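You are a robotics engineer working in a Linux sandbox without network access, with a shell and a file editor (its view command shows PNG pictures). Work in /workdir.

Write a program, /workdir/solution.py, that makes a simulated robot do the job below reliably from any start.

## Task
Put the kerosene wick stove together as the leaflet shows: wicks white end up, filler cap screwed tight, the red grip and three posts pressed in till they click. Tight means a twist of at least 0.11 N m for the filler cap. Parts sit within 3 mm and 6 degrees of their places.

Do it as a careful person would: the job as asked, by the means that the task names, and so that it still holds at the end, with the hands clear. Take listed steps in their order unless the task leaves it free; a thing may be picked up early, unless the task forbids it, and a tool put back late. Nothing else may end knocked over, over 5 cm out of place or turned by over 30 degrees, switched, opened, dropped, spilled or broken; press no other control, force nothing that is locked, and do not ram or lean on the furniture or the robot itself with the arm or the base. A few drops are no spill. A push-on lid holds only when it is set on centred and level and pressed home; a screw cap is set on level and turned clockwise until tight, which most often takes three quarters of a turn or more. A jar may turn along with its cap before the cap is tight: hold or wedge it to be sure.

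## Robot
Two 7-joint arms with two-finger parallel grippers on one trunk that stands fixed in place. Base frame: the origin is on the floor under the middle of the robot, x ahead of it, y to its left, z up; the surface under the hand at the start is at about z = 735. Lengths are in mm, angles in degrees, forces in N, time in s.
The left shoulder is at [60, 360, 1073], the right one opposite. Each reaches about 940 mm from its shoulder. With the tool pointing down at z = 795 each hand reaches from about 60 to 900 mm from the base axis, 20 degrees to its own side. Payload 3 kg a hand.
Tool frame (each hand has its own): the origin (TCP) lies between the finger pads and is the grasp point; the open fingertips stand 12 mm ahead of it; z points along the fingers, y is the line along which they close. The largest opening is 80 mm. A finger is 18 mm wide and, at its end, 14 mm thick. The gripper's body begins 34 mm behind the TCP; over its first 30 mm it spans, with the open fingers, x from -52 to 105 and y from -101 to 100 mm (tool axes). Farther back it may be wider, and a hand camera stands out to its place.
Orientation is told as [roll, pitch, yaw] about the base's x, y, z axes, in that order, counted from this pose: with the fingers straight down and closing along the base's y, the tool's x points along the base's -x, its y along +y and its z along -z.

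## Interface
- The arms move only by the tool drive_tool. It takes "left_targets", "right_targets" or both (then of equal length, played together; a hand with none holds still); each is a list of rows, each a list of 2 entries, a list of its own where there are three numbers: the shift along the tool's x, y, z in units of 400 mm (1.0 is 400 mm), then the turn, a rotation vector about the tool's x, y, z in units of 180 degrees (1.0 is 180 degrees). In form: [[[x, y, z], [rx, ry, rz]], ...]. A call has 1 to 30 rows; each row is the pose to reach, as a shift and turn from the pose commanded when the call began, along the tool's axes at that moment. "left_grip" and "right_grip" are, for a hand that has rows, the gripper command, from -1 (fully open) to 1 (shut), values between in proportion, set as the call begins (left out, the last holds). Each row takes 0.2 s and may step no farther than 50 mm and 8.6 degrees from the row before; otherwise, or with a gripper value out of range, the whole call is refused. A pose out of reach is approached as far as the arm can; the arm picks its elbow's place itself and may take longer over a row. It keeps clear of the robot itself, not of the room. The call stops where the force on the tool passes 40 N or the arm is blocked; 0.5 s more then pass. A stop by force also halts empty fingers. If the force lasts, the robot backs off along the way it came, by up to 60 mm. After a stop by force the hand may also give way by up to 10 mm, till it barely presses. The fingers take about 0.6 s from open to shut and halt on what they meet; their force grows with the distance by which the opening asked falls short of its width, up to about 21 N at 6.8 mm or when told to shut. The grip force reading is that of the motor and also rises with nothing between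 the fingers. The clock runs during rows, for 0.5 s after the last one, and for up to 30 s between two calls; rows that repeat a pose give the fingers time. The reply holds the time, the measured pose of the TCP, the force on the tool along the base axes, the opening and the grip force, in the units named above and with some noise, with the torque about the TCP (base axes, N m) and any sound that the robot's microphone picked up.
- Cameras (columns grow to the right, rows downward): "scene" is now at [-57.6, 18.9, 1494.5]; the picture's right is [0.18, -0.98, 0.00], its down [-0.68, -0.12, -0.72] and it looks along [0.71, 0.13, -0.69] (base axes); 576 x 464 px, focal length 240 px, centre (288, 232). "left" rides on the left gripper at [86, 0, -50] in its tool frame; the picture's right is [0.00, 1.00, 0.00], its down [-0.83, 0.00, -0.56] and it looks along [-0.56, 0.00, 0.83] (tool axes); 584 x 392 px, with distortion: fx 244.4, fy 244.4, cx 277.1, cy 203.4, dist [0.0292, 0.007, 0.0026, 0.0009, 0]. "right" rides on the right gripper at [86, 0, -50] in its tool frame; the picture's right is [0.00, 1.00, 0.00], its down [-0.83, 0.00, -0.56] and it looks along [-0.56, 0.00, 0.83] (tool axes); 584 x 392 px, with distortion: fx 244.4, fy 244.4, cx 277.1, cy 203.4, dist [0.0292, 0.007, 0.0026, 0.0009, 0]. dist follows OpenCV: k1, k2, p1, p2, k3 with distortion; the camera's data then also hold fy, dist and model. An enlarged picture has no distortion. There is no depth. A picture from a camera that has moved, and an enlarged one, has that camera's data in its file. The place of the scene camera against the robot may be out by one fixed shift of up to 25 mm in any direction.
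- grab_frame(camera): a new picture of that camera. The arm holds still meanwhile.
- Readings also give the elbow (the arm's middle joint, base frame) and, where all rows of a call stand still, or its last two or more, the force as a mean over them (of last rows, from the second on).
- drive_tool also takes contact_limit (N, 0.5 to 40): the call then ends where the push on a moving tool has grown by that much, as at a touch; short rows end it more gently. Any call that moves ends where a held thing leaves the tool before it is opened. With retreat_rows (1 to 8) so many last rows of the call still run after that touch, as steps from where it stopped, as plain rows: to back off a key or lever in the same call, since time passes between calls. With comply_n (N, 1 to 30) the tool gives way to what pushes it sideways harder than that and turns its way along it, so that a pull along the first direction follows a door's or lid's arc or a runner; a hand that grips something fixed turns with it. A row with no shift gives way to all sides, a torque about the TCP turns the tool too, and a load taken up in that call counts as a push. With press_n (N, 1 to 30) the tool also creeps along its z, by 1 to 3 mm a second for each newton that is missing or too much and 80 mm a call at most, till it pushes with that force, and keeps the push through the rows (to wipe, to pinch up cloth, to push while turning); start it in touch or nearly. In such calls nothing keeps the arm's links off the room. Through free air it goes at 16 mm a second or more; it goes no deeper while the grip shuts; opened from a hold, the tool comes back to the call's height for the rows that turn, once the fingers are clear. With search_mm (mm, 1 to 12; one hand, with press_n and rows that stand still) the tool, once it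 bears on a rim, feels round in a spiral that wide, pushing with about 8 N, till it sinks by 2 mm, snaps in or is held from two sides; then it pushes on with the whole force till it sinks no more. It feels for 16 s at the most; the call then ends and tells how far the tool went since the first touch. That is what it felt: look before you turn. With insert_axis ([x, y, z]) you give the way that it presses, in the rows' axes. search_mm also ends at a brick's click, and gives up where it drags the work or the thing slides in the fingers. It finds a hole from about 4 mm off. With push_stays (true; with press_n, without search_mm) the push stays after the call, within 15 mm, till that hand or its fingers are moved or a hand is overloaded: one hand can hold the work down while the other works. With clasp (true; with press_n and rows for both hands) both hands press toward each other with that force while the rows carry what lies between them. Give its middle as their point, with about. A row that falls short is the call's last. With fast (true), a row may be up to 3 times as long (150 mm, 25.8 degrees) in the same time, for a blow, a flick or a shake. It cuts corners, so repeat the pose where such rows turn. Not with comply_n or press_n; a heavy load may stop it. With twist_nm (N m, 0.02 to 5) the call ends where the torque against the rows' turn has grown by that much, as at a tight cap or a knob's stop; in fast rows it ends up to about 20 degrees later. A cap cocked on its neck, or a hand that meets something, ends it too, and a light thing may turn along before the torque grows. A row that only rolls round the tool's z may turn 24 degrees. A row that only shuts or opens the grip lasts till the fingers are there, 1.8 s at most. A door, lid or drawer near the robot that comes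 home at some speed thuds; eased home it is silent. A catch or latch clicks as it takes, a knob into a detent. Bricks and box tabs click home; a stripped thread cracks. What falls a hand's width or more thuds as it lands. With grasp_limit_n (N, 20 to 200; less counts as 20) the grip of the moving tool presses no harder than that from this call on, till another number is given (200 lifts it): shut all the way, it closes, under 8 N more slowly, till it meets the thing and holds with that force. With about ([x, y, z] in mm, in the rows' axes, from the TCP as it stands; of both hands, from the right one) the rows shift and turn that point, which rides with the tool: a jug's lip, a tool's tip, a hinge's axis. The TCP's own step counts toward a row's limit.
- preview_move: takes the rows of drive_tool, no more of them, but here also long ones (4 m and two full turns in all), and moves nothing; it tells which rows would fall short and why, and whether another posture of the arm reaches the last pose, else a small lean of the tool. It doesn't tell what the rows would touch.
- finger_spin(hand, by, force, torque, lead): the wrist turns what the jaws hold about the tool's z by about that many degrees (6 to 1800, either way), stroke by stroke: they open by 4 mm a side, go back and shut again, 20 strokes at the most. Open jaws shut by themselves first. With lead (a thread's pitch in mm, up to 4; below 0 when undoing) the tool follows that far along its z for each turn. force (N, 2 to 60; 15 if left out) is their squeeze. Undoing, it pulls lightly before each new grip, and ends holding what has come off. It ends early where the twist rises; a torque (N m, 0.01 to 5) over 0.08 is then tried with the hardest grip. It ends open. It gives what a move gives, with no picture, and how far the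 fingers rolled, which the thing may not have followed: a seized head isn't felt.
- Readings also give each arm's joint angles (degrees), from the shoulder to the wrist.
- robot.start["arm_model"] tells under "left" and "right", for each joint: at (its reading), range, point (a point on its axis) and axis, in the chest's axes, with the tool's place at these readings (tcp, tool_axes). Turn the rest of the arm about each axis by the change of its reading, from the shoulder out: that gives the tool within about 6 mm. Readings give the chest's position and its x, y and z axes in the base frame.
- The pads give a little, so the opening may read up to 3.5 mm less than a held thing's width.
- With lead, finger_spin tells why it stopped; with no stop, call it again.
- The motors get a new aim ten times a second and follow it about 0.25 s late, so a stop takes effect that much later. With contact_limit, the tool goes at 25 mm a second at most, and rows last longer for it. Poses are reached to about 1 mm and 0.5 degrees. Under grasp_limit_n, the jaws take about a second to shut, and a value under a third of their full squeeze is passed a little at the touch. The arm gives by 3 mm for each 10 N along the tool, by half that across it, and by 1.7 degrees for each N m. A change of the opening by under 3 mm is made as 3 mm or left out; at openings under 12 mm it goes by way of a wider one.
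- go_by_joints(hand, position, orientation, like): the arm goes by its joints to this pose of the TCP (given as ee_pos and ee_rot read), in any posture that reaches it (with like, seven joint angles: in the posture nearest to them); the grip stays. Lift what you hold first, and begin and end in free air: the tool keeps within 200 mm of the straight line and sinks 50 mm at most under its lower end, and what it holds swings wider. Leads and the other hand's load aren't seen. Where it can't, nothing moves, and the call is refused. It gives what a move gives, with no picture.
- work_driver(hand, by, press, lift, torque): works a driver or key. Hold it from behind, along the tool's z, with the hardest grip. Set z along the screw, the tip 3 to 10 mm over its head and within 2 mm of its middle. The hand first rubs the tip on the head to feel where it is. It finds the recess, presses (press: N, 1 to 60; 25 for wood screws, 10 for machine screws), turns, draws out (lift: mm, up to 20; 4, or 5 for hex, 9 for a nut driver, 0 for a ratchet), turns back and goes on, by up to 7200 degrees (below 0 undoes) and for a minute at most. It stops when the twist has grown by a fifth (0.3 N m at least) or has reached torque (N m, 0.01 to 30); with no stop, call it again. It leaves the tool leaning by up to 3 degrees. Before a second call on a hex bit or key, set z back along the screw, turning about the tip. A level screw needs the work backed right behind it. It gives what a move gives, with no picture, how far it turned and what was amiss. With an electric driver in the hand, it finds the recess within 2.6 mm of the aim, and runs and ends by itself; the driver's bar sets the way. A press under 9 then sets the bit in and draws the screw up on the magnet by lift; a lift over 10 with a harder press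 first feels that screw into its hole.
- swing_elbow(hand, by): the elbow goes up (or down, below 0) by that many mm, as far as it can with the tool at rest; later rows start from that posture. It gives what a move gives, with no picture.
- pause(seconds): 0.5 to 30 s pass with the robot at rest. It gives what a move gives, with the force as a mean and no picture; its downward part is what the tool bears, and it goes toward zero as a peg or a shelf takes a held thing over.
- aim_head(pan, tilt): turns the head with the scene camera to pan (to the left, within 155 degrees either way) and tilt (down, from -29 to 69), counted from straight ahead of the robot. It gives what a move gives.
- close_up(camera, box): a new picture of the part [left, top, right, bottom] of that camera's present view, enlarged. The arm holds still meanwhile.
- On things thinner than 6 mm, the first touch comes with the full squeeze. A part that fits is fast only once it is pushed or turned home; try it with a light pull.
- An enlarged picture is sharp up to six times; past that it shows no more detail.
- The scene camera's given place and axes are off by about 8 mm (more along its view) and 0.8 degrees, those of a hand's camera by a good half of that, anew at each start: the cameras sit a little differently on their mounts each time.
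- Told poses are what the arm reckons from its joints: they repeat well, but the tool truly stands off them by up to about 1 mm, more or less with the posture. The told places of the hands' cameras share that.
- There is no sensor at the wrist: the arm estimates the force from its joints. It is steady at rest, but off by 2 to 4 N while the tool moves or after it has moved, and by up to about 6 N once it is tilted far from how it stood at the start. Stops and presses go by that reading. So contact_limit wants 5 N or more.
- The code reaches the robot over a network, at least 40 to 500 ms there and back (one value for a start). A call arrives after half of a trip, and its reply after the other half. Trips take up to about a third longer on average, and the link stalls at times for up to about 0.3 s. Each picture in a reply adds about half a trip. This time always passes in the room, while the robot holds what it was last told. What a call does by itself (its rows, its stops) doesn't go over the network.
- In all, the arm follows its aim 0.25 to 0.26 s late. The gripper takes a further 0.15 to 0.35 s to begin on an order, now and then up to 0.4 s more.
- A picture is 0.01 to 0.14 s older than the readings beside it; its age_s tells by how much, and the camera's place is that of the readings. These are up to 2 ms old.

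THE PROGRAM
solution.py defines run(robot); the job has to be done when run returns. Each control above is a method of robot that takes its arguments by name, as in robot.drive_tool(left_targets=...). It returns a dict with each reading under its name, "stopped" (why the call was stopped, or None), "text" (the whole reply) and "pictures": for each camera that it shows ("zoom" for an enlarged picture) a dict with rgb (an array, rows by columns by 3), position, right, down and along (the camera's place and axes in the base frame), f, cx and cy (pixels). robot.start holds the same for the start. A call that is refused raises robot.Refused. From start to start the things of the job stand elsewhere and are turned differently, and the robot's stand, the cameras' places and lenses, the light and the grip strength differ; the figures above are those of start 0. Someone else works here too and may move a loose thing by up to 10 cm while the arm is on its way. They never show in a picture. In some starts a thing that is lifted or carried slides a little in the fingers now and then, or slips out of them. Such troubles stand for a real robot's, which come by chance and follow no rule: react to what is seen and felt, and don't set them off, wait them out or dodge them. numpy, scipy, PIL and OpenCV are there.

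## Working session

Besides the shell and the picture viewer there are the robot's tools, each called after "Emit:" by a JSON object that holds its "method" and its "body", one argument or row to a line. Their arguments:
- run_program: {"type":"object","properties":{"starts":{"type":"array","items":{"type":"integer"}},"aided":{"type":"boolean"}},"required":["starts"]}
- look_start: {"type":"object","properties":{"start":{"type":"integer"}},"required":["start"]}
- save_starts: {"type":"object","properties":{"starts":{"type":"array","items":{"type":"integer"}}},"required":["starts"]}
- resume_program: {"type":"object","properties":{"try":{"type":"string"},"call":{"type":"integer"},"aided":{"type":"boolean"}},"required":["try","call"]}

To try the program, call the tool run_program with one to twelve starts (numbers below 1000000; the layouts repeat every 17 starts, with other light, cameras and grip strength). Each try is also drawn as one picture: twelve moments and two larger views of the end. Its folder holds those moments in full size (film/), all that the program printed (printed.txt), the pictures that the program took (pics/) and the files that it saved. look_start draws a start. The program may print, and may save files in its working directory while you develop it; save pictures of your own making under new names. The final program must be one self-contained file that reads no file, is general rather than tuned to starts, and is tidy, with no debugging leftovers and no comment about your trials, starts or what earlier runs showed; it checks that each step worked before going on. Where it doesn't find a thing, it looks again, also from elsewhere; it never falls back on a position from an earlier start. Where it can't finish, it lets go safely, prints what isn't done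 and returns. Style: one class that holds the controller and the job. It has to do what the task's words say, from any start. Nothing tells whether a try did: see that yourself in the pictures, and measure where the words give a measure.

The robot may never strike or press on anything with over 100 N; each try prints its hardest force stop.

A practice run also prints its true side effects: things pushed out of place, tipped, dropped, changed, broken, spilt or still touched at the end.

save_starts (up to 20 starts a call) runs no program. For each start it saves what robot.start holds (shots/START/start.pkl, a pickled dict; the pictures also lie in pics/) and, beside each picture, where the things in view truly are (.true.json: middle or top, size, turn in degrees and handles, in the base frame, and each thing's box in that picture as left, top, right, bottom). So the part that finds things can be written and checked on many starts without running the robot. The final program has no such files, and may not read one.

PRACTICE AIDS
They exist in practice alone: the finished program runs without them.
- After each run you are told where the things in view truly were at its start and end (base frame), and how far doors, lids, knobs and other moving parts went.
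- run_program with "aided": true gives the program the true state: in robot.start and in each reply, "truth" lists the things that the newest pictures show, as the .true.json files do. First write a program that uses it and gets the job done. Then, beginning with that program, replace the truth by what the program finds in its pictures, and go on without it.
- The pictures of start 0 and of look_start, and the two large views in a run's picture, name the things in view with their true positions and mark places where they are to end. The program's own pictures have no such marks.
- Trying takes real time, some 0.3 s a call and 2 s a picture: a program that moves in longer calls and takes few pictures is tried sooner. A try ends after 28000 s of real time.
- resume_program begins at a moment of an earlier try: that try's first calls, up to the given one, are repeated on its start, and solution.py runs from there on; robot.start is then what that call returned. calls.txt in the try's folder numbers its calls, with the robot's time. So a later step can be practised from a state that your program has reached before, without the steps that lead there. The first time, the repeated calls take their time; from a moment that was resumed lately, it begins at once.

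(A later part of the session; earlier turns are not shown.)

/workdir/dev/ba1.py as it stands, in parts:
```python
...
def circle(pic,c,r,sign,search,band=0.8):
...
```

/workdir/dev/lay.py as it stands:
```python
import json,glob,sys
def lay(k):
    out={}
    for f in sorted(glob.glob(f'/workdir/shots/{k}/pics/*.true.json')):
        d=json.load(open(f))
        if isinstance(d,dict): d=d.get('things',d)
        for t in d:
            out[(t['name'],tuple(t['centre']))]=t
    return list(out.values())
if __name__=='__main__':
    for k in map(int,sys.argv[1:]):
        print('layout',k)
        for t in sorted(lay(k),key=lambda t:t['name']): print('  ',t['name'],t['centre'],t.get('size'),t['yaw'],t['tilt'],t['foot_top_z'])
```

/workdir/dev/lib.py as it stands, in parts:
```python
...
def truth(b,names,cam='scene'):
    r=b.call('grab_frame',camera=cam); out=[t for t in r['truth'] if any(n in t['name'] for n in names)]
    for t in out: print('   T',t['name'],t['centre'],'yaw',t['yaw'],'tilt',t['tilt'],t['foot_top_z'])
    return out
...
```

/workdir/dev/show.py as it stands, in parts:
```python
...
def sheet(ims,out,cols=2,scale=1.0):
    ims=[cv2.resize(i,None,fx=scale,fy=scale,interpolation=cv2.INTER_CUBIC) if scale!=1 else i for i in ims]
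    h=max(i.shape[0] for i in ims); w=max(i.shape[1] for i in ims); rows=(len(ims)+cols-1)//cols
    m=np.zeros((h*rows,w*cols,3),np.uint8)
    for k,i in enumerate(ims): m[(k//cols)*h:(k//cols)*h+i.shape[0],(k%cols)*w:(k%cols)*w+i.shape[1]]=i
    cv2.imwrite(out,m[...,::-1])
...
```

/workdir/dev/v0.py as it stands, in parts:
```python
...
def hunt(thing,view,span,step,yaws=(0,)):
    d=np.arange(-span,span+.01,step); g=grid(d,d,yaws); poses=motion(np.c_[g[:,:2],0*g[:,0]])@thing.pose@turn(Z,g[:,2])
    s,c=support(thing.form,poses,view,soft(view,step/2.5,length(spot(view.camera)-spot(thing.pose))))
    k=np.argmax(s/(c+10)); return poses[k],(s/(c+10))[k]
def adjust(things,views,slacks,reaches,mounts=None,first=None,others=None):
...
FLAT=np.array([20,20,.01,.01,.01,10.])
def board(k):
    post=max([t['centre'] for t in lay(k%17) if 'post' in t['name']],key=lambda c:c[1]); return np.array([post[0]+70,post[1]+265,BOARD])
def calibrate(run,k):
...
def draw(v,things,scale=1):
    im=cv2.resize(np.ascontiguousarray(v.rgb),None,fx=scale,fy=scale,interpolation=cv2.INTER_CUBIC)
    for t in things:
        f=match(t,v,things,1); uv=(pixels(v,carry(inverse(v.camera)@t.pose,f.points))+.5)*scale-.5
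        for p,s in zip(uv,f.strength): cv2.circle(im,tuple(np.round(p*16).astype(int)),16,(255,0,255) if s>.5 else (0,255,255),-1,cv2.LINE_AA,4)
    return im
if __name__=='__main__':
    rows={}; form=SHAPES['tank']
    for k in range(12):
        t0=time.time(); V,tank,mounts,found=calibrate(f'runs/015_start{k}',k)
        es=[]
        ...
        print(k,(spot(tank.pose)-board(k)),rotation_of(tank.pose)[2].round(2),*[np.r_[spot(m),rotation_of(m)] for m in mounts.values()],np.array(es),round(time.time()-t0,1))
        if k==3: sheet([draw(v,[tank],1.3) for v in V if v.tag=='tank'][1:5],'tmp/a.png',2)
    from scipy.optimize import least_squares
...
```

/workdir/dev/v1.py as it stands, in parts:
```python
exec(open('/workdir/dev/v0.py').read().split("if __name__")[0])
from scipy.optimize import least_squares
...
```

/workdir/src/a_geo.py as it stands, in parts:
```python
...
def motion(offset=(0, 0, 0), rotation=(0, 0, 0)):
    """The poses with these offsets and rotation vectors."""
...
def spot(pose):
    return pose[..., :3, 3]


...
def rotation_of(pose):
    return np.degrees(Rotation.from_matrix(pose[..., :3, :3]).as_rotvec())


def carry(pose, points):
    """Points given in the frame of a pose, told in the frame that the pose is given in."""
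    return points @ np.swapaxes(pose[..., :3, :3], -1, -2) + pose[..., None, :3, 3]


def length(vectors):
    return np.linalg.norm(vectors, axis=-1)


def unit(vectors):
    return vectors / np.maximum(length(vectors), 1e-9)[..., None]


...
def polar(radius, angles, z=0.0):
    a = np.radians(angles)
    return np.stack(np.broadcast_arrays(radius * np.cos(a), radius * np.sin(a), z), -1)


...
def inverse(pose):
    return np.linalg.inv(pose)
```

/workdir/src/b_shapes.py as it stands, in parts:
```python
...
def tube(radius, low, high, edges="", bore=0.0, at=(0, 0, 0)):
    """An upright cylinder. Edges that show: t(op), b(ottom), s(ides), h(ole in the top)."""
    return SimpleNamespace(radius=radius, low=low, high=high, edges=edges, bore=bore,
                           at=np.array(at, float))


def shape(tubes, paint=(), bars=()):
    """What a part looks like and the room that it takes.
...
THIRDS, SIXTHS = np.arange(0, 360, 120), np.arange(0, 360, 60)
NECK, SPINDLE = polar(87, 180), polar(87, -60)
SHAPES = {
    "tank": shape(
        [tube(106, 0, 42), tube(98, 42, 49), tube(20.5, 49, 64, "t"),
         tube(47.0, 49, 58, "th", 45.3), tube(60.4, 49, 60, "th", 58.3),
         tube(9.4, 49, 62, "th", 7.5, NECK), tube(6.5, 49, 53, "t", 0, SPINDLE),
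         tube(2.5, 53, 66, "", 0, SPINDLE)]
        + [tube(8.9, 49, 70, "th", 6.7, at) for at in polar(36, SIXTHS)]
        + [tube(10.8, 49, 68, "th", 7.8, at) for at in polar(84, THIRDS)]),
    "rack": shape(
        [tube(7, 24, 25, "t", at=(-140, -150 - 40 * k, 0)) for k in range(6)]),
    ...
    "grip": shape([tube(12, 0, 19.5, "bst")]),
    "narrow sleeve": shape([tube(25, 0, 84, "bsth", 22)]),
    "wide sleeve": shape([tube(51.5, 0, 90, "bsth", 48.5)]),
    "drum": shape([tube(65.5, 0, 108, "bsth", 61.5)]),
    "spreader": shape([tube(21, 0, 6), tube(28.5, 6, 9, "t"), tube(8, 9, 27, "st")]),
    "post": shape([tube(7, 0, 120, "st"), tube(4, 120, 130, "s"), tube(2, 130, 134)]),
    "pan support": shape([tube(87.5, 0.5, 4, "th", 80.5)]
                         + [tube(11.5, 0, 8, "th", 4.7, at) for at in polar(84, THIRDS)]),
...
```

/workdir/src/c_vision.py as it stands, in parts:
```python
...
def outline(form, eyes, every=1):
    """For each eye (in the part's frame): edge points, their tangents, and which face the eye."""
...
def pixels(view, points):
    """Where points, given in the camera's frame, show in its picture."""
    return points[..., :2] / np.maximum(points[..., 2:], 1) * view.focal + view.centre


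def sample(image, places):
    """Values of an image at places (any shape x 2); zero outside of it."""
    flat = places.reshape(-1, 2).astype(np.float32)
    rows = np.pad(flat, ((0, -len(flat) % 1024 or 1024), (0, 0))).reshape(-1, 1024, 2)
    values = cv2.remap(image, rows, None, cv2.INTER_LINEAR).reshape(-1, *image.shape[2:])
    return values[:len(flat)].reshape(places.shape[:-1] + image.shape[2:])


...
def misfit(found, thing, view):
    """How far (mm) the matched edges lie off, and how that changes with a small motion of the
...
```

```bash
cd /workdir; python3 - <<'E'
s=open('src/b_shapes.py').read()
a=s.index('    "tank": shape('); b=s.index('    "rack"')
s=s[:a]+'''    "tank": shape(
        [tube(106, 0, 42), tube(98, 42, 49), tube(20.4, 49, 64, "t"),
         tube(46.7, 49, 58.8, "h", 45.3), tube(59.8, 49, 60, "th", 57.8),
         tube(9.4, 49, 62.2, "th", 7.8, NECK), tube(6.7, 49, 53.8, "t", at=SPINDLE),
         tube(2.5, 53, 66, at=SPINDLE)]
        + [tube(9, 49, 70, "th", 7.5, at) for at in polar(36, SIXTHS)]
        + [tube(10.8, 49, 68, "th", 9, at) for at in polar(84, THIRDS)]),
'''+s[b:]
open('src/b_shapes.py','w').write(s)
E
cat > dev/v2.py <<'E'
exec(open('/workdir/dev/v0.py').read().split("if __name__")[0])
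from scipy.optimize import least_squares
KIND={'wick tube':'wick','narrow pierced sleeve':'narrow sleeve','wide pierced sleeve':'wide sleeve','burner drum':'drum','flame spreader':'spreader','pan support':'pan support','filler cap':'cap','wick raiser grip':'grip','stove post':'post'}
def T(kind,pose): return SimpleNamespace(kind=kind,form=SHAPES[kind],pose=pose)
def prepare(k):
    V,tank,mounts,_=calibrate(f'runs/015_start{k}',k)
    rack=T('rack',motion(board(k)))
    tv=[v for v in V if v.tag!='x']
    for v in V:
        if v.hand=='right' and v.tag!='tank':
            p,s=hunt(rack,v,12,1); v.first=p
    things=[tank,rack]
    adjust(things,V,[FLAT,FLAT],(4,3,2,1.2,.8),mounts)
    for t in lay(k):
        if t['tilt']<2 and t['name'] in KIND and t['name']!='pan support':
            things.append(T(KIND[t['name']],motion([*t['centre'][:2],BOARD if t['foot_top_z'][0]>741 else TABLE]))); things[-1].true=spot(things[-1].pose).copy()
    found=adjust(things,V,[FLAT]*len(things),(2,1.2,.9),mounts)
    return V,things,mounts,found
if __name__=='__main__':
    rows={}; cols={}; errs={}
    for k in range(12):
        V,things,mounts,found=prepare(k)
        print(k,spot(things[0].pose)-board(k),spot(things[1].pose)-board(k),*[np.r_[spot(m),rotation_of(m)] for m in mounts.values()])
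        for t in things[2:]: errs.setdefault(t.kind,[]).append((spot(t.pose)-t.true)[:2])
        for i,v,f in found:
            t=things[i]; form=t.form
            if i==0 or not len(f.points): continue
            e,jt,_=misfit(f,t,v); pts=outline(form,spot(inverse(t.pose)@v.camera)[None])[0][0]
            for p,ee,j,s in zip(f.points,e,jt,f.strength):
                m=np.argmin(length(pts-p)); c=form.centres[m]; side=form.faces[m]==0; key=(t.kind,'side' if side else round(float(c[2]),1),round(abs(float(form.radii[m])),1)); w=unit(p-c)
                rows.setdefault(key,[]).append([j[:3]@w,j[2]*(not side),-ee,s])
        P={'wick':{'brass':[(0,0,z) for z in (8,14,20)],'white':[(0,0,46)]},'cap':{'cap':[(0,0,17.5),(6,0,17.5),(0,0,8)]},'grip':{'red':[(0,0,19),(0,0,8)]},'spreader':{'spr':polar(20,SIXTHS,9)},'drum':{'drum':polar(64,SIXTHS,60)},'rack':{'rack':[(-140,-170,25),(-140,-250,25),(-125,-170,12),(-155,-250,12)],'board':[(-160,0,0),(-150,300,0),(0,130,0),(-105,-380,0)],'table':[(-210,0,-12),(-210,-300,-12)]}}
        for t in things:
            for n,p in P.get(t.kind,{}).items():
                for v in V:
                    uv=pixels(v,carry(inverse(v.camera)@t.pose,np.array(p,float))); ok=sample(v.clear,uv)>.99
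                    cols.setdefault(n,[]).extend(sample(v.image,uv)[ok])
        if k==5: sheet([draw(V[i],things,1.3) for i in (2,11,16,17)],'tmp/a.png',2)
    for key,r in rows.items():
        r=np.array(r); g=r[r[:,3]>.5]; s=least_squares(lambda x:np.r_[g[:,:2]@x-g[:,2],x*.1],np.zeros(2),loss='cauchy',f_scale=.3); print(key,len(r),round(len(g)/len(r),2),'dr dz',s.x,np.median(abs(s.fun)).round(2))
    for n,e in errs.items(): print(n,np.mean(e,0),np.std(e,0),np.abs(e).max())
    im=np.full((700,1400,3),255,np.uint8); pal=[(200,120,0),(0,200,200),(255,200,0),(255,0,0),(60,60,60),(0,0,200),(0,160,0),(200,0,200),(120,160,255)]
    for (n,c),col in zip(cols.items(),pal):
        c=np.array(c)+4; a=np.log(c[:,0]/c[:,1]); b=np.log(c[:,1]/c[:,2]); I=c.max(1); cv2.putText(im,n,(5,15+15*list(cols).index(n)),0,.5,col,2)
        for x,y,i in zip(a,b,I): cv2.circle(im,(int(250+x*220),int(450-y*220)),1,col,-1); cv2.circle(im,(int(750+i*2.4),int(450-y*220)),1,col,-1)
    for g in (-.5,0,.5,1,1.5): cv2.line(im,(0,int(450-g*220)),(1400,int(450-g*220)),(200,200,200)); cv2.line(im,(int(250+g*220),0),(int(250+g*220),700),(200,200,200))
    cv2.imwrite('tmp/b.png',im[...,::-1])
E
python3 dev/v2.py
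```

```text
0 [62.07 -0.57 -0.  ] [-2.33  0.23 -0.  ] [ 1.14  0.23 -1.71  0.01  0.21 -0.05] [-1.12 -0.42  2.05 -0.24 -0.09  0.49]
1 [63.14 -0.29 -0.  ] [-2.06  1.99 -0.  ] [ 3.21  2.4  -0.63  0.07  0.14  0.03] [-2.41 10.35 -8.96  0.65 -0.46 -0.12]
2 [62.46 -0.04 -0.  ] [-1.32 -0.05 -0.  ] [-6.24 -0.85  4.57 -0.42  0.29  0.4 ] [ 2.5   0.51  5.75 -0.08 -0.37 -0.11]
3 [62.67  0.84  0.  ] [-1.89  3.46  0.  ] [ 5.13  5.29  0.08  0.04  0.12 -0.17] [-2.41 -2.7   3.05 -0.32 -0.57  0.08]
4 [61.53  0.31 -0.  ] [-0.46  2.62  0.  ] [-0.69  2.62  3.73  0.01  0.1  -0.16] [-0.56 -1.33  2.81  0.36 -0.12 -0.28]
5 [62.06  0.96 -0.  ] [-1.82  2.38 -0.  ] [-1.86 -1.7  -9.42 -0.6  -0.49  0.15] [-3.86  0.41 -8.43  0.91  0.24  0.16]
6 [61.08  1.34  0.  ] [-3.03  0.09  0.  ] [-3.59 -0.94 -4.12 -0.4  -0.26 -0.64] [ 0.45 -5.93 -0.19  0.28  0.09 -0.17]
7 [62.63  0.35  0.01] [ 0.75  0.62 -0.  ] [ 3.02 -5.04  0.66 -0.1   0.55  0.23] [ 2.96  3.29 -1.3   0.38 -0.12 -0.04]
8 [61.06  0.72 -0.  ] [-2.5   0.84 -0.  ] [ 4.1   0.04 -6.3  -0.01 -0.39  0.31] [-6.8   1.24 -9.03  0.11  0.26 -0.2 ]
9 [61.6 -0.4 -0. ] [-4.53  3.66 -0.  ] [-0.16 -1.7   8.67 -0.16 -0.58 -0.51] [-1.68 -7.41 -3.33 -0.51  0.25 -0.42]
10 [62.07 -0.33  0.01] [-1.75  1.26 -0.  ] [-2.49  3.61  2.25 -0.19  0.29 -0.38] [-0.37 -2.98 -4.92 -0.16 -0.32  0.48]
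11 [62.34 -0.19 -0.  ] [-1.61  2.89  0.  ] [-5.61  0.97  1.06 -0.06 -0.31  0.2 ] [-2.78  0.1  -6.77 -0.12 -0.17 -0.28]
('rack', 25.0, 7.0) 8742 0.38 dr dz [-0.15 -0.31] 0.58
('wick', 0.0, 6.0) 4013 0.67 dr dz [-0.28  0.38] 0.4
('wick', 'side', 6.0) 7727 0.88 dr dz [0.02 0.  ] 0.35
('wick', 36.0, 6.0) 4655 0.84 dr dz [-0.16  0.5 ] 0.4
('wick', 46.0, 5.5) 6107 0.64 dr dz [-0.33 -0.36] 0.49
('wick', 'side', 5.5) 1647 0.9 dr dz [0.07 0.  ] 0.31
('narrow sleeve', 84.0, 25.0) 336 0.93 dr dz [0.34 0.08] 0.47
('narrow sleeve', 0.0, 25.0) 1583 0.87 dr dz [0.94 0.14] 0.3
('narrow sleeve', 84.0, 22.0) 247 0.62 dr dz [ 0.59 -0.6 ] 0.26
('narrow sleeve', 'side', 25.0) 1375 0.86 dr dz [0.77 0.  ] 0.35
('wide sleeve', 0.0, 51.5) 1162 0.55 dr dz [-0.13 -0.36] 0.29
('wide sleeve', 'side', 51.5) 477 0.72 dr dz [-0.03  0.  ] 0.24
('wide sleeve', 90.0, 51.5) 379 0.81 dr dz [0.04 0.17] 0.29
('wide sleeve', 90.0, 48.5) 369 0.66 dr dz [0.61 0.2 ] 0.24
('drum', 0.0, 65.5) 2917 0.92 dr dz [-0.03 -0.01] 0.25
('drum', 'side', 65.5) 1273 0.9 dr dz [0. 0.] 0.39
('drum', 108.0, 65.5) 930 0.8 dr dz [0.12 0.04] 0.27
('drum', 108.0, 61.5) 912 0.47 dr dz [ 0.49 -0.3 ] 0.36
('spreader', 9.0, 28.5) 2045 0.91 dr dz [0.34 0.48] 0.31
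('spreader', 27.0, 8.0) 890 0.52 dr dz [-0.71  0.29] 0.32
('spreader', 'side', 8.0) 403 0.65 dr dz [-0.13  0.  ] 0.39
('cap', 17.5, 14.5) 1540 0.78 dr dz [-0.01 -0.92] 0.29
('cap', 0.0, 14.5) 890 0.93 dr dz [0.01 0.09] 0.2
('cap', 'side', 14.5) 442 0.91 dr dz [-0.04  0.  ] 0.27
('grip', 19.5, 12.0) 1250 0.79 dr dz [-0.09 -1.2 ] 0.28
('grip', 0.0, 12.0) 696 0.95 dr dz [-0.06 -0.18] 0.2
('grip', 'side', 12.0) 269 0.97 dr dz [0.05 0.  ] 0.22
('post', 'side', 7.0) 6149 0.72 dr dz [-0.  0.] 0.28
('post', 120.0, 7.0) 2628 0.63 dr dz [-0.14  0.78] 0.38
('post', 'side', 4.0) 717 0.84 dr dz [-0.14  0.  ] 0.25
wick [0.05 0.19] [0.44 0.52] 1.7114319036674885
narrow sleeve [-0.22  0.02] [0.58 0.59] 1.134558341662455
wide sleeve [-0.54  0.51] [0.63 0.82] 2.3600553580743053
drum [-0.09  0.2 ] [0.36 0.54] 1.2841967564826717
spreader [0.15 0.12] [0.53 0.55] 1.09982481721147
cap [-0.14  0.11] [0.54 0.57] 1.2229294869420073
grip [-0.04  0.2 ] [0.47 0.46] 0.820549272790231
post [-0.08  0.33] [0.46 0.53] 1.7061907133734735
```

View /workdir/tmp/b.png

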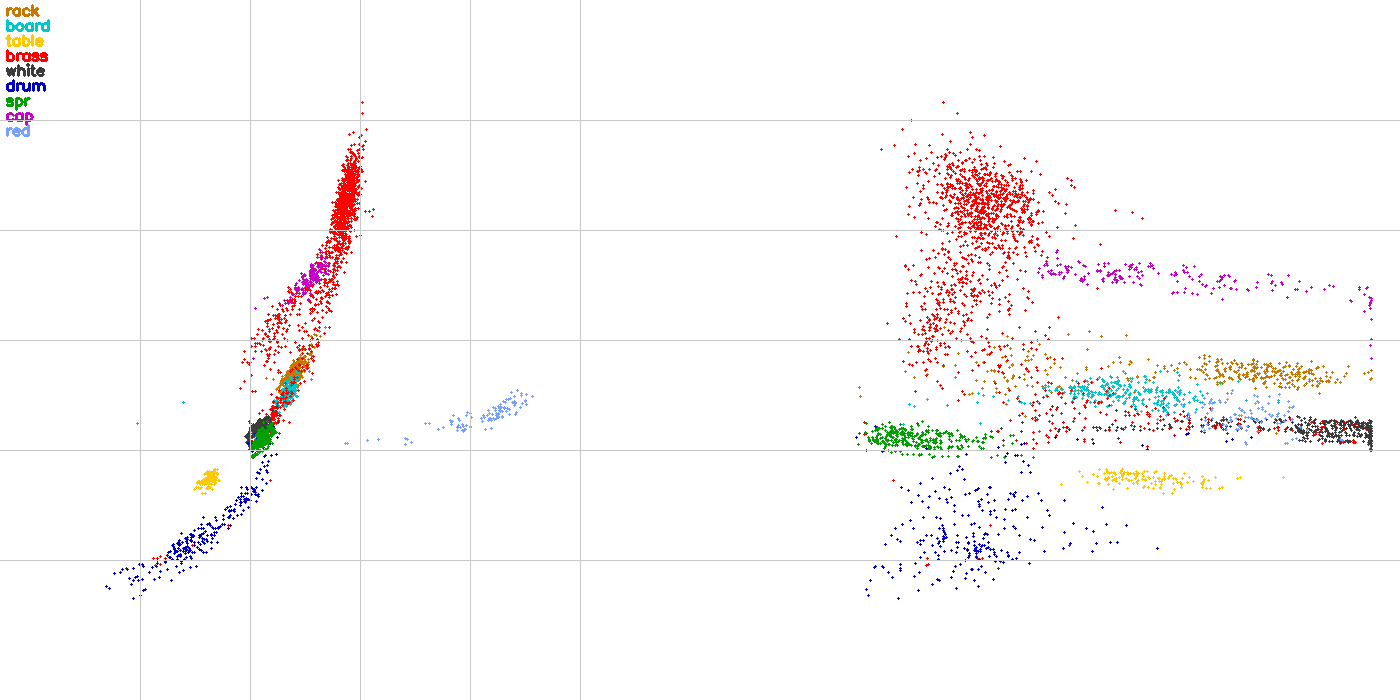

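```bash
cd /workdir; ls; ls src dev runs; wc -l src/*.py dev/*.py; cat src/a_geo.py src/b_shapes.py src/c_vision.py
```

```text
dev
pics
runs
shots
solution.py
src
start0
tmp
dev:
__pycache__
ba0.py
ba1.py
collect.py
fitc.py
kin.py
lay.py
lg.sh
lib.py
mont.py
sheet.py
show.py
v0.py
v1.py
v2.py

runs:
002_start1
003_start0
004_start0
005_start0
006_start0
007_start0
007_start1
007_start7
007_start8
008_start15
009_start15
009_start32
009_start49
009_start66
010_start26
010_start43
010_start60
010_start9
011_start26
011_start43
011_start60
011_start9
012_start60
013_start60
014_start9
015_start0
015_start1
015_start10
015_start11
015_start2
015_start3
015_start4
015_start5
015_start6
015_start7
015_start8
015_start9

src:
a_geo.py
b_shapes.py
c_vision.py
   93 src/a_geo.py
   62 src/b_shapes.py
  114 src/c_vision.py
   24 dev/ba0.py
   48 dev/ba1.py
   45 dev/collect.py
   22 dev/fitc.py
   16 dev/kin.py
   13 dev/lay.py
  111 dev/lib.py
   14 dev/mont.py
   10 dev/sheet.py
   31 dev/show.py
   70 dev/v0.py
   26 dev/v1.py
   47 dev/v2.py
  746 total
"""Puts the kerosene wick stove together with two arms and their hand cameras.

Lengths are in mm and angles in degrees. A pose is a 4 x 4 matrix, or a stack of them. A part's
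own frame lies in the middle of its underside, with z pointing up when the part is in its place.
"""
from types import SimpleNamespace

import cv2
import numpy as np
from scipy.spatial.transform import Rotation

X, Y, Z = np.eye(3)
TABLE, BOARD = 735.0, 747.0


# ---------------------------------------------------------------------------------- poses

def motion(offset=(0, 0, 0), rotation=(0, 0, 0)):
    """The poses with these offsets and rotation vectors."""
    offset, rotation = np.broadcast_arrays(np.asarray(offset, float), np.asarray(rotation, float))
    pose = np.tile(np.eye(4), offset.shape[:-1] + (1, 1))
    matrices = Rotation.from_rotvec(np.radians(rotation).reshape(-1, 3)).as_matrix()
    pose[..., :3, :3] = matrices.reshape(offset.shape[:-1] + (3, 3))
    pose[..., :3, 3] = offset
    return pose


def turn(axis, angles):
    return motion(rotation=np.multiply.outer(angles, axis))


def rise(heights):
    return motion(np.multiply.outer(heights, Z))


def spot(pose):
    return pose[..., :3, 3]


def axis_of(pose):
    return pose[..., :3, 2]


def rotation_of(pose):
    return np.degrees(Rotation.from_matrix(pose[..., :3, :3]).as_rotvec())


def carry(pose, points):
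    """Points given in the frame of a pose, told in the frame that the pose is given in."""
    return points @ np.swapaxes(pose[..., :3, :3], -1, -2) + pose[..., None, :3, 3]


def length(vectors):
    return np.linalg.norm(vectors, axis=-1)


def unit(vectors):
    return vectors / np.maximum(length(vectors), 1e-9)[..., None]


def angle(a, b):
    return np.degrees(np.arccos(np.clip(np.sum(unit(a) * unit(b), -1), -1, 1)))


def bearing(vectors):
    return np.degrees(np.arctan2(vectors[..., 1], vectors[..., 0]))


def polar(radius, angles, z=0.0):
    a = np.radians(angles)
    return np.stack(np.broadcast_arrays(radius * np.cos(a), radius * np.sin(a), z), -1)


def wrap(angles):
    return (angles + 180) % 360 - 180


def grid(*ranges):
    return np.stack(np.meshgrid(*ranges, indexing="ij"), -1).reshape(-1, len(ranges))


def spread(low, high, step):
    return np.linspace(low, high, int(np.ceil((high - low) / step)) + 1)


def box(low, high, step=2.0):
    """Points on the faces of a box."""
    points = grid(*(spread(a, b, step) for a, b in zip(low, high)))
    return points[(np.isclose(points, low) | np.isclose(points, high)).any(1)]


def inverse(pose):
    return np.linalg.inv(pose)


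# --------------------------------------------------------------------------------- shapes

def tube(radius, low, high, edges="", bore=0.0, at=(0, 0, 0)):
    """An upright cylinder. Edges that show: t(op), b(ottom), s(ides), h(ole in the top)."""
    return SimpleNamespace(radius=radius, low=low, high=high, edges=edges, bore=bore,
                           at=np.array(at, float))


def shape(tubes, paint=(), bars=()):
    """What a part looks like and the room that it takes.

    Each edge point has a centre on its tube's axis, a radius, the way from the centre (zero for a
    side, which depends on the eye) and the way that its end face looks (1 up, -1 down, 2 a hole).
    """
    rows, skin = [], list(bars)
    for t in tubes:
        for mark, radius, z, face in (("t", t.radius, t.high, 1), ("b", t.radius, t.low, -1),
                                      ("h", t.bore, t.high, 2)):
            if mark in t.edges:
                ways = polar(1, np.linspace(0, 360, int(min(10 + radius, 56)), endpoint=False))
                rows += [[*(t.at + z * Z), radius, *way[:2], face] for way in ways]
        if "s" in t.edges:
            count = int(np.clip((t.high - t.low) / 4, 2, 14))
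            heights = t.low + (np.arange(count) + 0.5) * (t.high - t.low) / count
            rows += [[*(t.at + z * Z), t.radius * side, 0, 0, 0] for z in heights for side in (1, -1)]
        around = spread(0, 360, 100 / t.radius)
        skin += [t.at + polar(t.radius, around, z) for z in spread(t.low, t.high, 2.0)]
        skin += [t.at + polar(r, around, z) for r in spread(t.bore, t.radius, 1.5)
                 for z in (t.low, t.high)]
    rows, skin = np.array(rows, np.float32), np.vstack(skin)
    return SimpleNamespace(
        tubes=tubes, centres=rows[:, :3], radii=rows[:, 3], ways=rows[:, 4:6], faces=rows[:, 6],
        paint=[(colour, np.reshape(points, (-1, 3))) for colour, points in paint], skin=skin,
        hull=skin[np.unique(np.round(skin / 7), axis=0, return_index=True)[1]],
        height=skin[:, 2].max(), radius=length(skin[:, :2]).max())


THIRDS, SIXTHS = np.arange(0, 360, 120), np.arange(0, 360, 60)
NECK, SPINDLE = polar(87, 180), polar(87, -60)
SHAPES = {
    "tank": shape(
        [tube(106, 0, 42), tube(98, 42, 49), tube(20.4, 49, 64, "t"),
         tube(46.7, 49, 58.8, "h", 45.3), tube(59.8, 49, 60, "th", 57.8),
         tube(9.4, 49, 62.2, "th", 7.8, NECK), tube(6.7, 49, 53.8, "t", at=SPINDLE),
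         tube(2.5, 53, 66, at=SPINDLE)]
        + [tube(9, 49, 70, "th", 7.5, at) for at in polar(36, SIXTHS)]
        + [tube(10.8, 49, 68, "th", 9, at) for at in polar(84, THIRDS)]),
    "rack": shape(
        [tube(7, 24, 25, "t", at=(-140, -150 - 40 * k, 0)) for k in range(6)]),
    "wick": shape([tube(6, 0, 36, "bst"), tube(5.5, 36, 46, "st")]),
    "cap": shape([tube(14.5, 0, 17.5, "bst")]),
    "grip": shape([tube(12, 0, 19.5, "bst")]),
    "narrow sleeve": shape([tube(25, 0, 84, "bsth", 22)]),
    "wide sleeve": shape([tube(51.5, 0, 90, "bsth", 48.5)]),
    "drum": shape([tube(65.5, 0, 108, "bsth", 61.5)]),
    "spreader": shape([tube(21, 0, 6), tube(28.5, 6, 9, "t"), tube(8, 9, 27, "st")]),
    "post": shape([tube(7, 0, 120, "st"), tube(4, 120, 130, "s"), tube(2, 130, 134)]),
    "pan support": shape([tube(87.5, 0.5, 4, "th", 80.5)]
                         + [tube(11.5, 0, 8, "th", 4.7, at) for at in polar(84, THIRDS)]),
}


# --------------------------------------------------------------------------------- vision

def outline(form, eyes, every=1):
    """For each eye (in the part's frame): edge points, their tangents, and which face the eye."""
    centres, radii, faces = form.centres[::every], form.radii[::every], form.faces[::every]
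    to_eye = eyes[:, None, :].astype(np.float32) - centres
    x, y, z = np.moveaxis(to_eye, -1, 0)
    away = np.hypot(x, y) + 1e-6
    cos = np.minimum(np.abs(radii) / away, 1)
    sin = np.sqrt(1 - cos * cos) * np.sign(radii)
    side = faces == 0
    wx = np.where(side, (cos * x - sin * y) / away, form.ways[::every, 0])
    wy = np.where(side, (cos * y + sin * x) / away, form.ways[::every, 1])
    points = centres + np.stack([wx, wy, 0 * wx], -1) * np.abs(radii)[:, None]
    tangents = np.stack([-wy * ~side, wx * ~side, side + 0 * wx], -1)
    flank = (wx * x + wy * y > radii) & (faces != 2)
    return points, tangents, np.where(side, cos < 0.5, flank | (z * faces > 0))


def blocked(form, points, eye):
    """Which points the form hides from the eye; all in the form's frame."""
    ray, hidden = eye - points, np.zeros(len(points), bool)
    climb = np.where(np.abs(ray[:, 2]) < 1e-6, 1e-6, ray[:, 2])
    flat = ray[:, :2]
    for t in form.tubes:
        ends = np.clip((np.array([[t.low + 0.2], [t.high - 0.2]]) - points[:, 2]) / climb, 0, 1)
        first, last = ends.min(0), ends.max(0)
        start = points[:, :2] - t.at[:2]
        nearest = np.clip(-np.sum(start * flat, 1) / (np.sum(flat * flat, 1) + 1e-9), first, last)
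        radii = length(start + np.stack([nearest, first, last])[..., None] * flat)
        hidden |= (last > first) & (radii[0] < t.radius - 0.2) & (radii.max(0) > t.bore + 0.2)
    return hidden


def pixels(view, points):
    """Where points, given in the camera's frame, show in its picture."""
    return points[..., :2] / np.maximum(points[..., 2:], 1) * view.focal + view.centre


def sample(image, places):
    """Values of an image at places (any shape x 2); zero outside of it."""
    flat = places.reshape(-1, 2).astype(np.float32)
    rows = np.pad(flat, ((0, -len(flat) % 1024 or 1024), (0, 0))).reshape(-1, 1024, 2)
    values = cv2.remap(image, rows, None, cv2.INTER_LINEAR).reshape(-1, *image.shape[2:])
    return values[:len(flat)].reshape(places.shape[:-1] + image.shape[2:])


def edge_field(image):
    """Per pixel, the doubled direction of the edge there; its length goes from 0 to 1."""
    gx, gy = (cv2.Sobel(image, -1, *d) / 8 for d in ((1, 0), (0, 1)))
    xx, yy, xy = ((a * b).mean(2) for a, b in ((gx, gx), (gy, gy), (gx, gy)))
    return np.dstack([yy - xx, -2 * xy]) / (xx + yy + 3.5 ** 2)[..., None]


def support(form, poses, view, field, every=1):
    """For each pose: the sum of the field along the part's edges, and the points that count."""
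    local = (inverse(view.camera) @ poses).astype(np.float32)
    eyes = -np.einsum("nij,ni->nj", local[:, :3, :3], spot(local))
    points, tangents, facing = outline(form, eyes, every)
    points = carry(local, points)
    tangents = tangents @ np.swapaxes(local[:, :3, :3], 1, 2)
    tx, ty = (tangents[..., k] * points[..., 2] - points[..., k] * tangents[..., 2] for k in (0, 1))
    values = sample(field, pixels(view, points))
    along = (values[..., 0] * (tx * tx - ty * ty) + values[..., 1] * 2 * tx * ty)
    counts = values[..., 2] * facing
    return np.sum(along / (tx * tx + ty * ty + 1e-6) * counts, 1), np.sum(counts, 1)


def match(thing, view, others, reach):
    """Finds the picture's edges within reach (mm) of the thing's own.

    Gives the edge points in the thing's frame, their normals in the picture, where the edges lie
    along those, and how strong they are.
    """
    local = inverse(view.camera) @ thing.pose
    points, tangents, facing = (a[0] for a in outline(thing.form, spot(inverse(local))[None]))
    places = pixels(view, carry(local, points))
    keep = facing & (sample(view.clear, places) > 0.99)
    for other in others:
        frame = inverse(other.pose)
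        keep[keep] = ~blocked(other.form, carry(frame @ thing.pose, points[keep]),
                              spot(frame @ view.camera))
    points, places = points[keep], places[keep]
    along = unit(pixels(view, carry(local, points + 0.1 * tangents[keep])) - places)
    normals = along[:, ::-1] * (1, -1)
    span = np.maximum(reach * view.focal / carry(local, points)[:, 2], 1.5)
    steps = np.arange(-2 * int(span.max(initial=0) + 2), 2 * int(span.max(initial=0) + 2) + 1) / 2
    lines = places[:, None] + steps[:, None] * normals[:, None]
    profile = sum(sample(view.image, lines + k * along[:, None]) for k in (-1.5, 0, 1.5)) / 3
    slope = length(profile[:, 2:] - profile[:, :-2]) / 3 ** 0.5
    left, middle, right, steps = slope[:, :-2], slope[:, 1:-1], slope[:, 2:], steps[2:-2]
    strength = middle ** 2 / (middle ** 2 + 5.0 ** 2) * ((middle >= left) & (middle > right))
    strength *= np.abs(steps) <= span[:, None]
    best = np.argmax(strength * np.sqrt(middle) * np.exp(-(steps / span[:, None]) ** 2), 1)
    left, middle, right, strength = (a[np.arange(len(best)), best]
                                     for a in (left, middle, right, strength))
    offsets = steps[best] + np.clip(0.25 * (right - left) / (2 * middle - left - right + 1e-6),
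                                    -0.25, 0.25)
    return SimpleNamespace(points=points, normals=normals, strength=strength,
                           edges=np.sum(places * normals, 1) + offsets)


def misfit(found, thing, view):
    """How far (mm) the matched edges lie off, and how that changes with a small motion of the
    thing and of the camera, each in its own frame."""
    local = inverse(view.camera) @ thing.pose
    points = carry(local, found.points)
    errors = (np.sum(pixels(view, points) * found.normals, 1) - found.edges) * points[:, 2] / view.focal
    pull = np.c_[found.normals, -np.sum(found.normals * points[:, :2], 1) / points[:, 2]]
    own = pull @ local[:3, :3]
    return (errors, np.c_[own, np.radians(np.cross(found.points, own))],
            -np.c_[pull, np.radians(np.cross(points, pull))])
```

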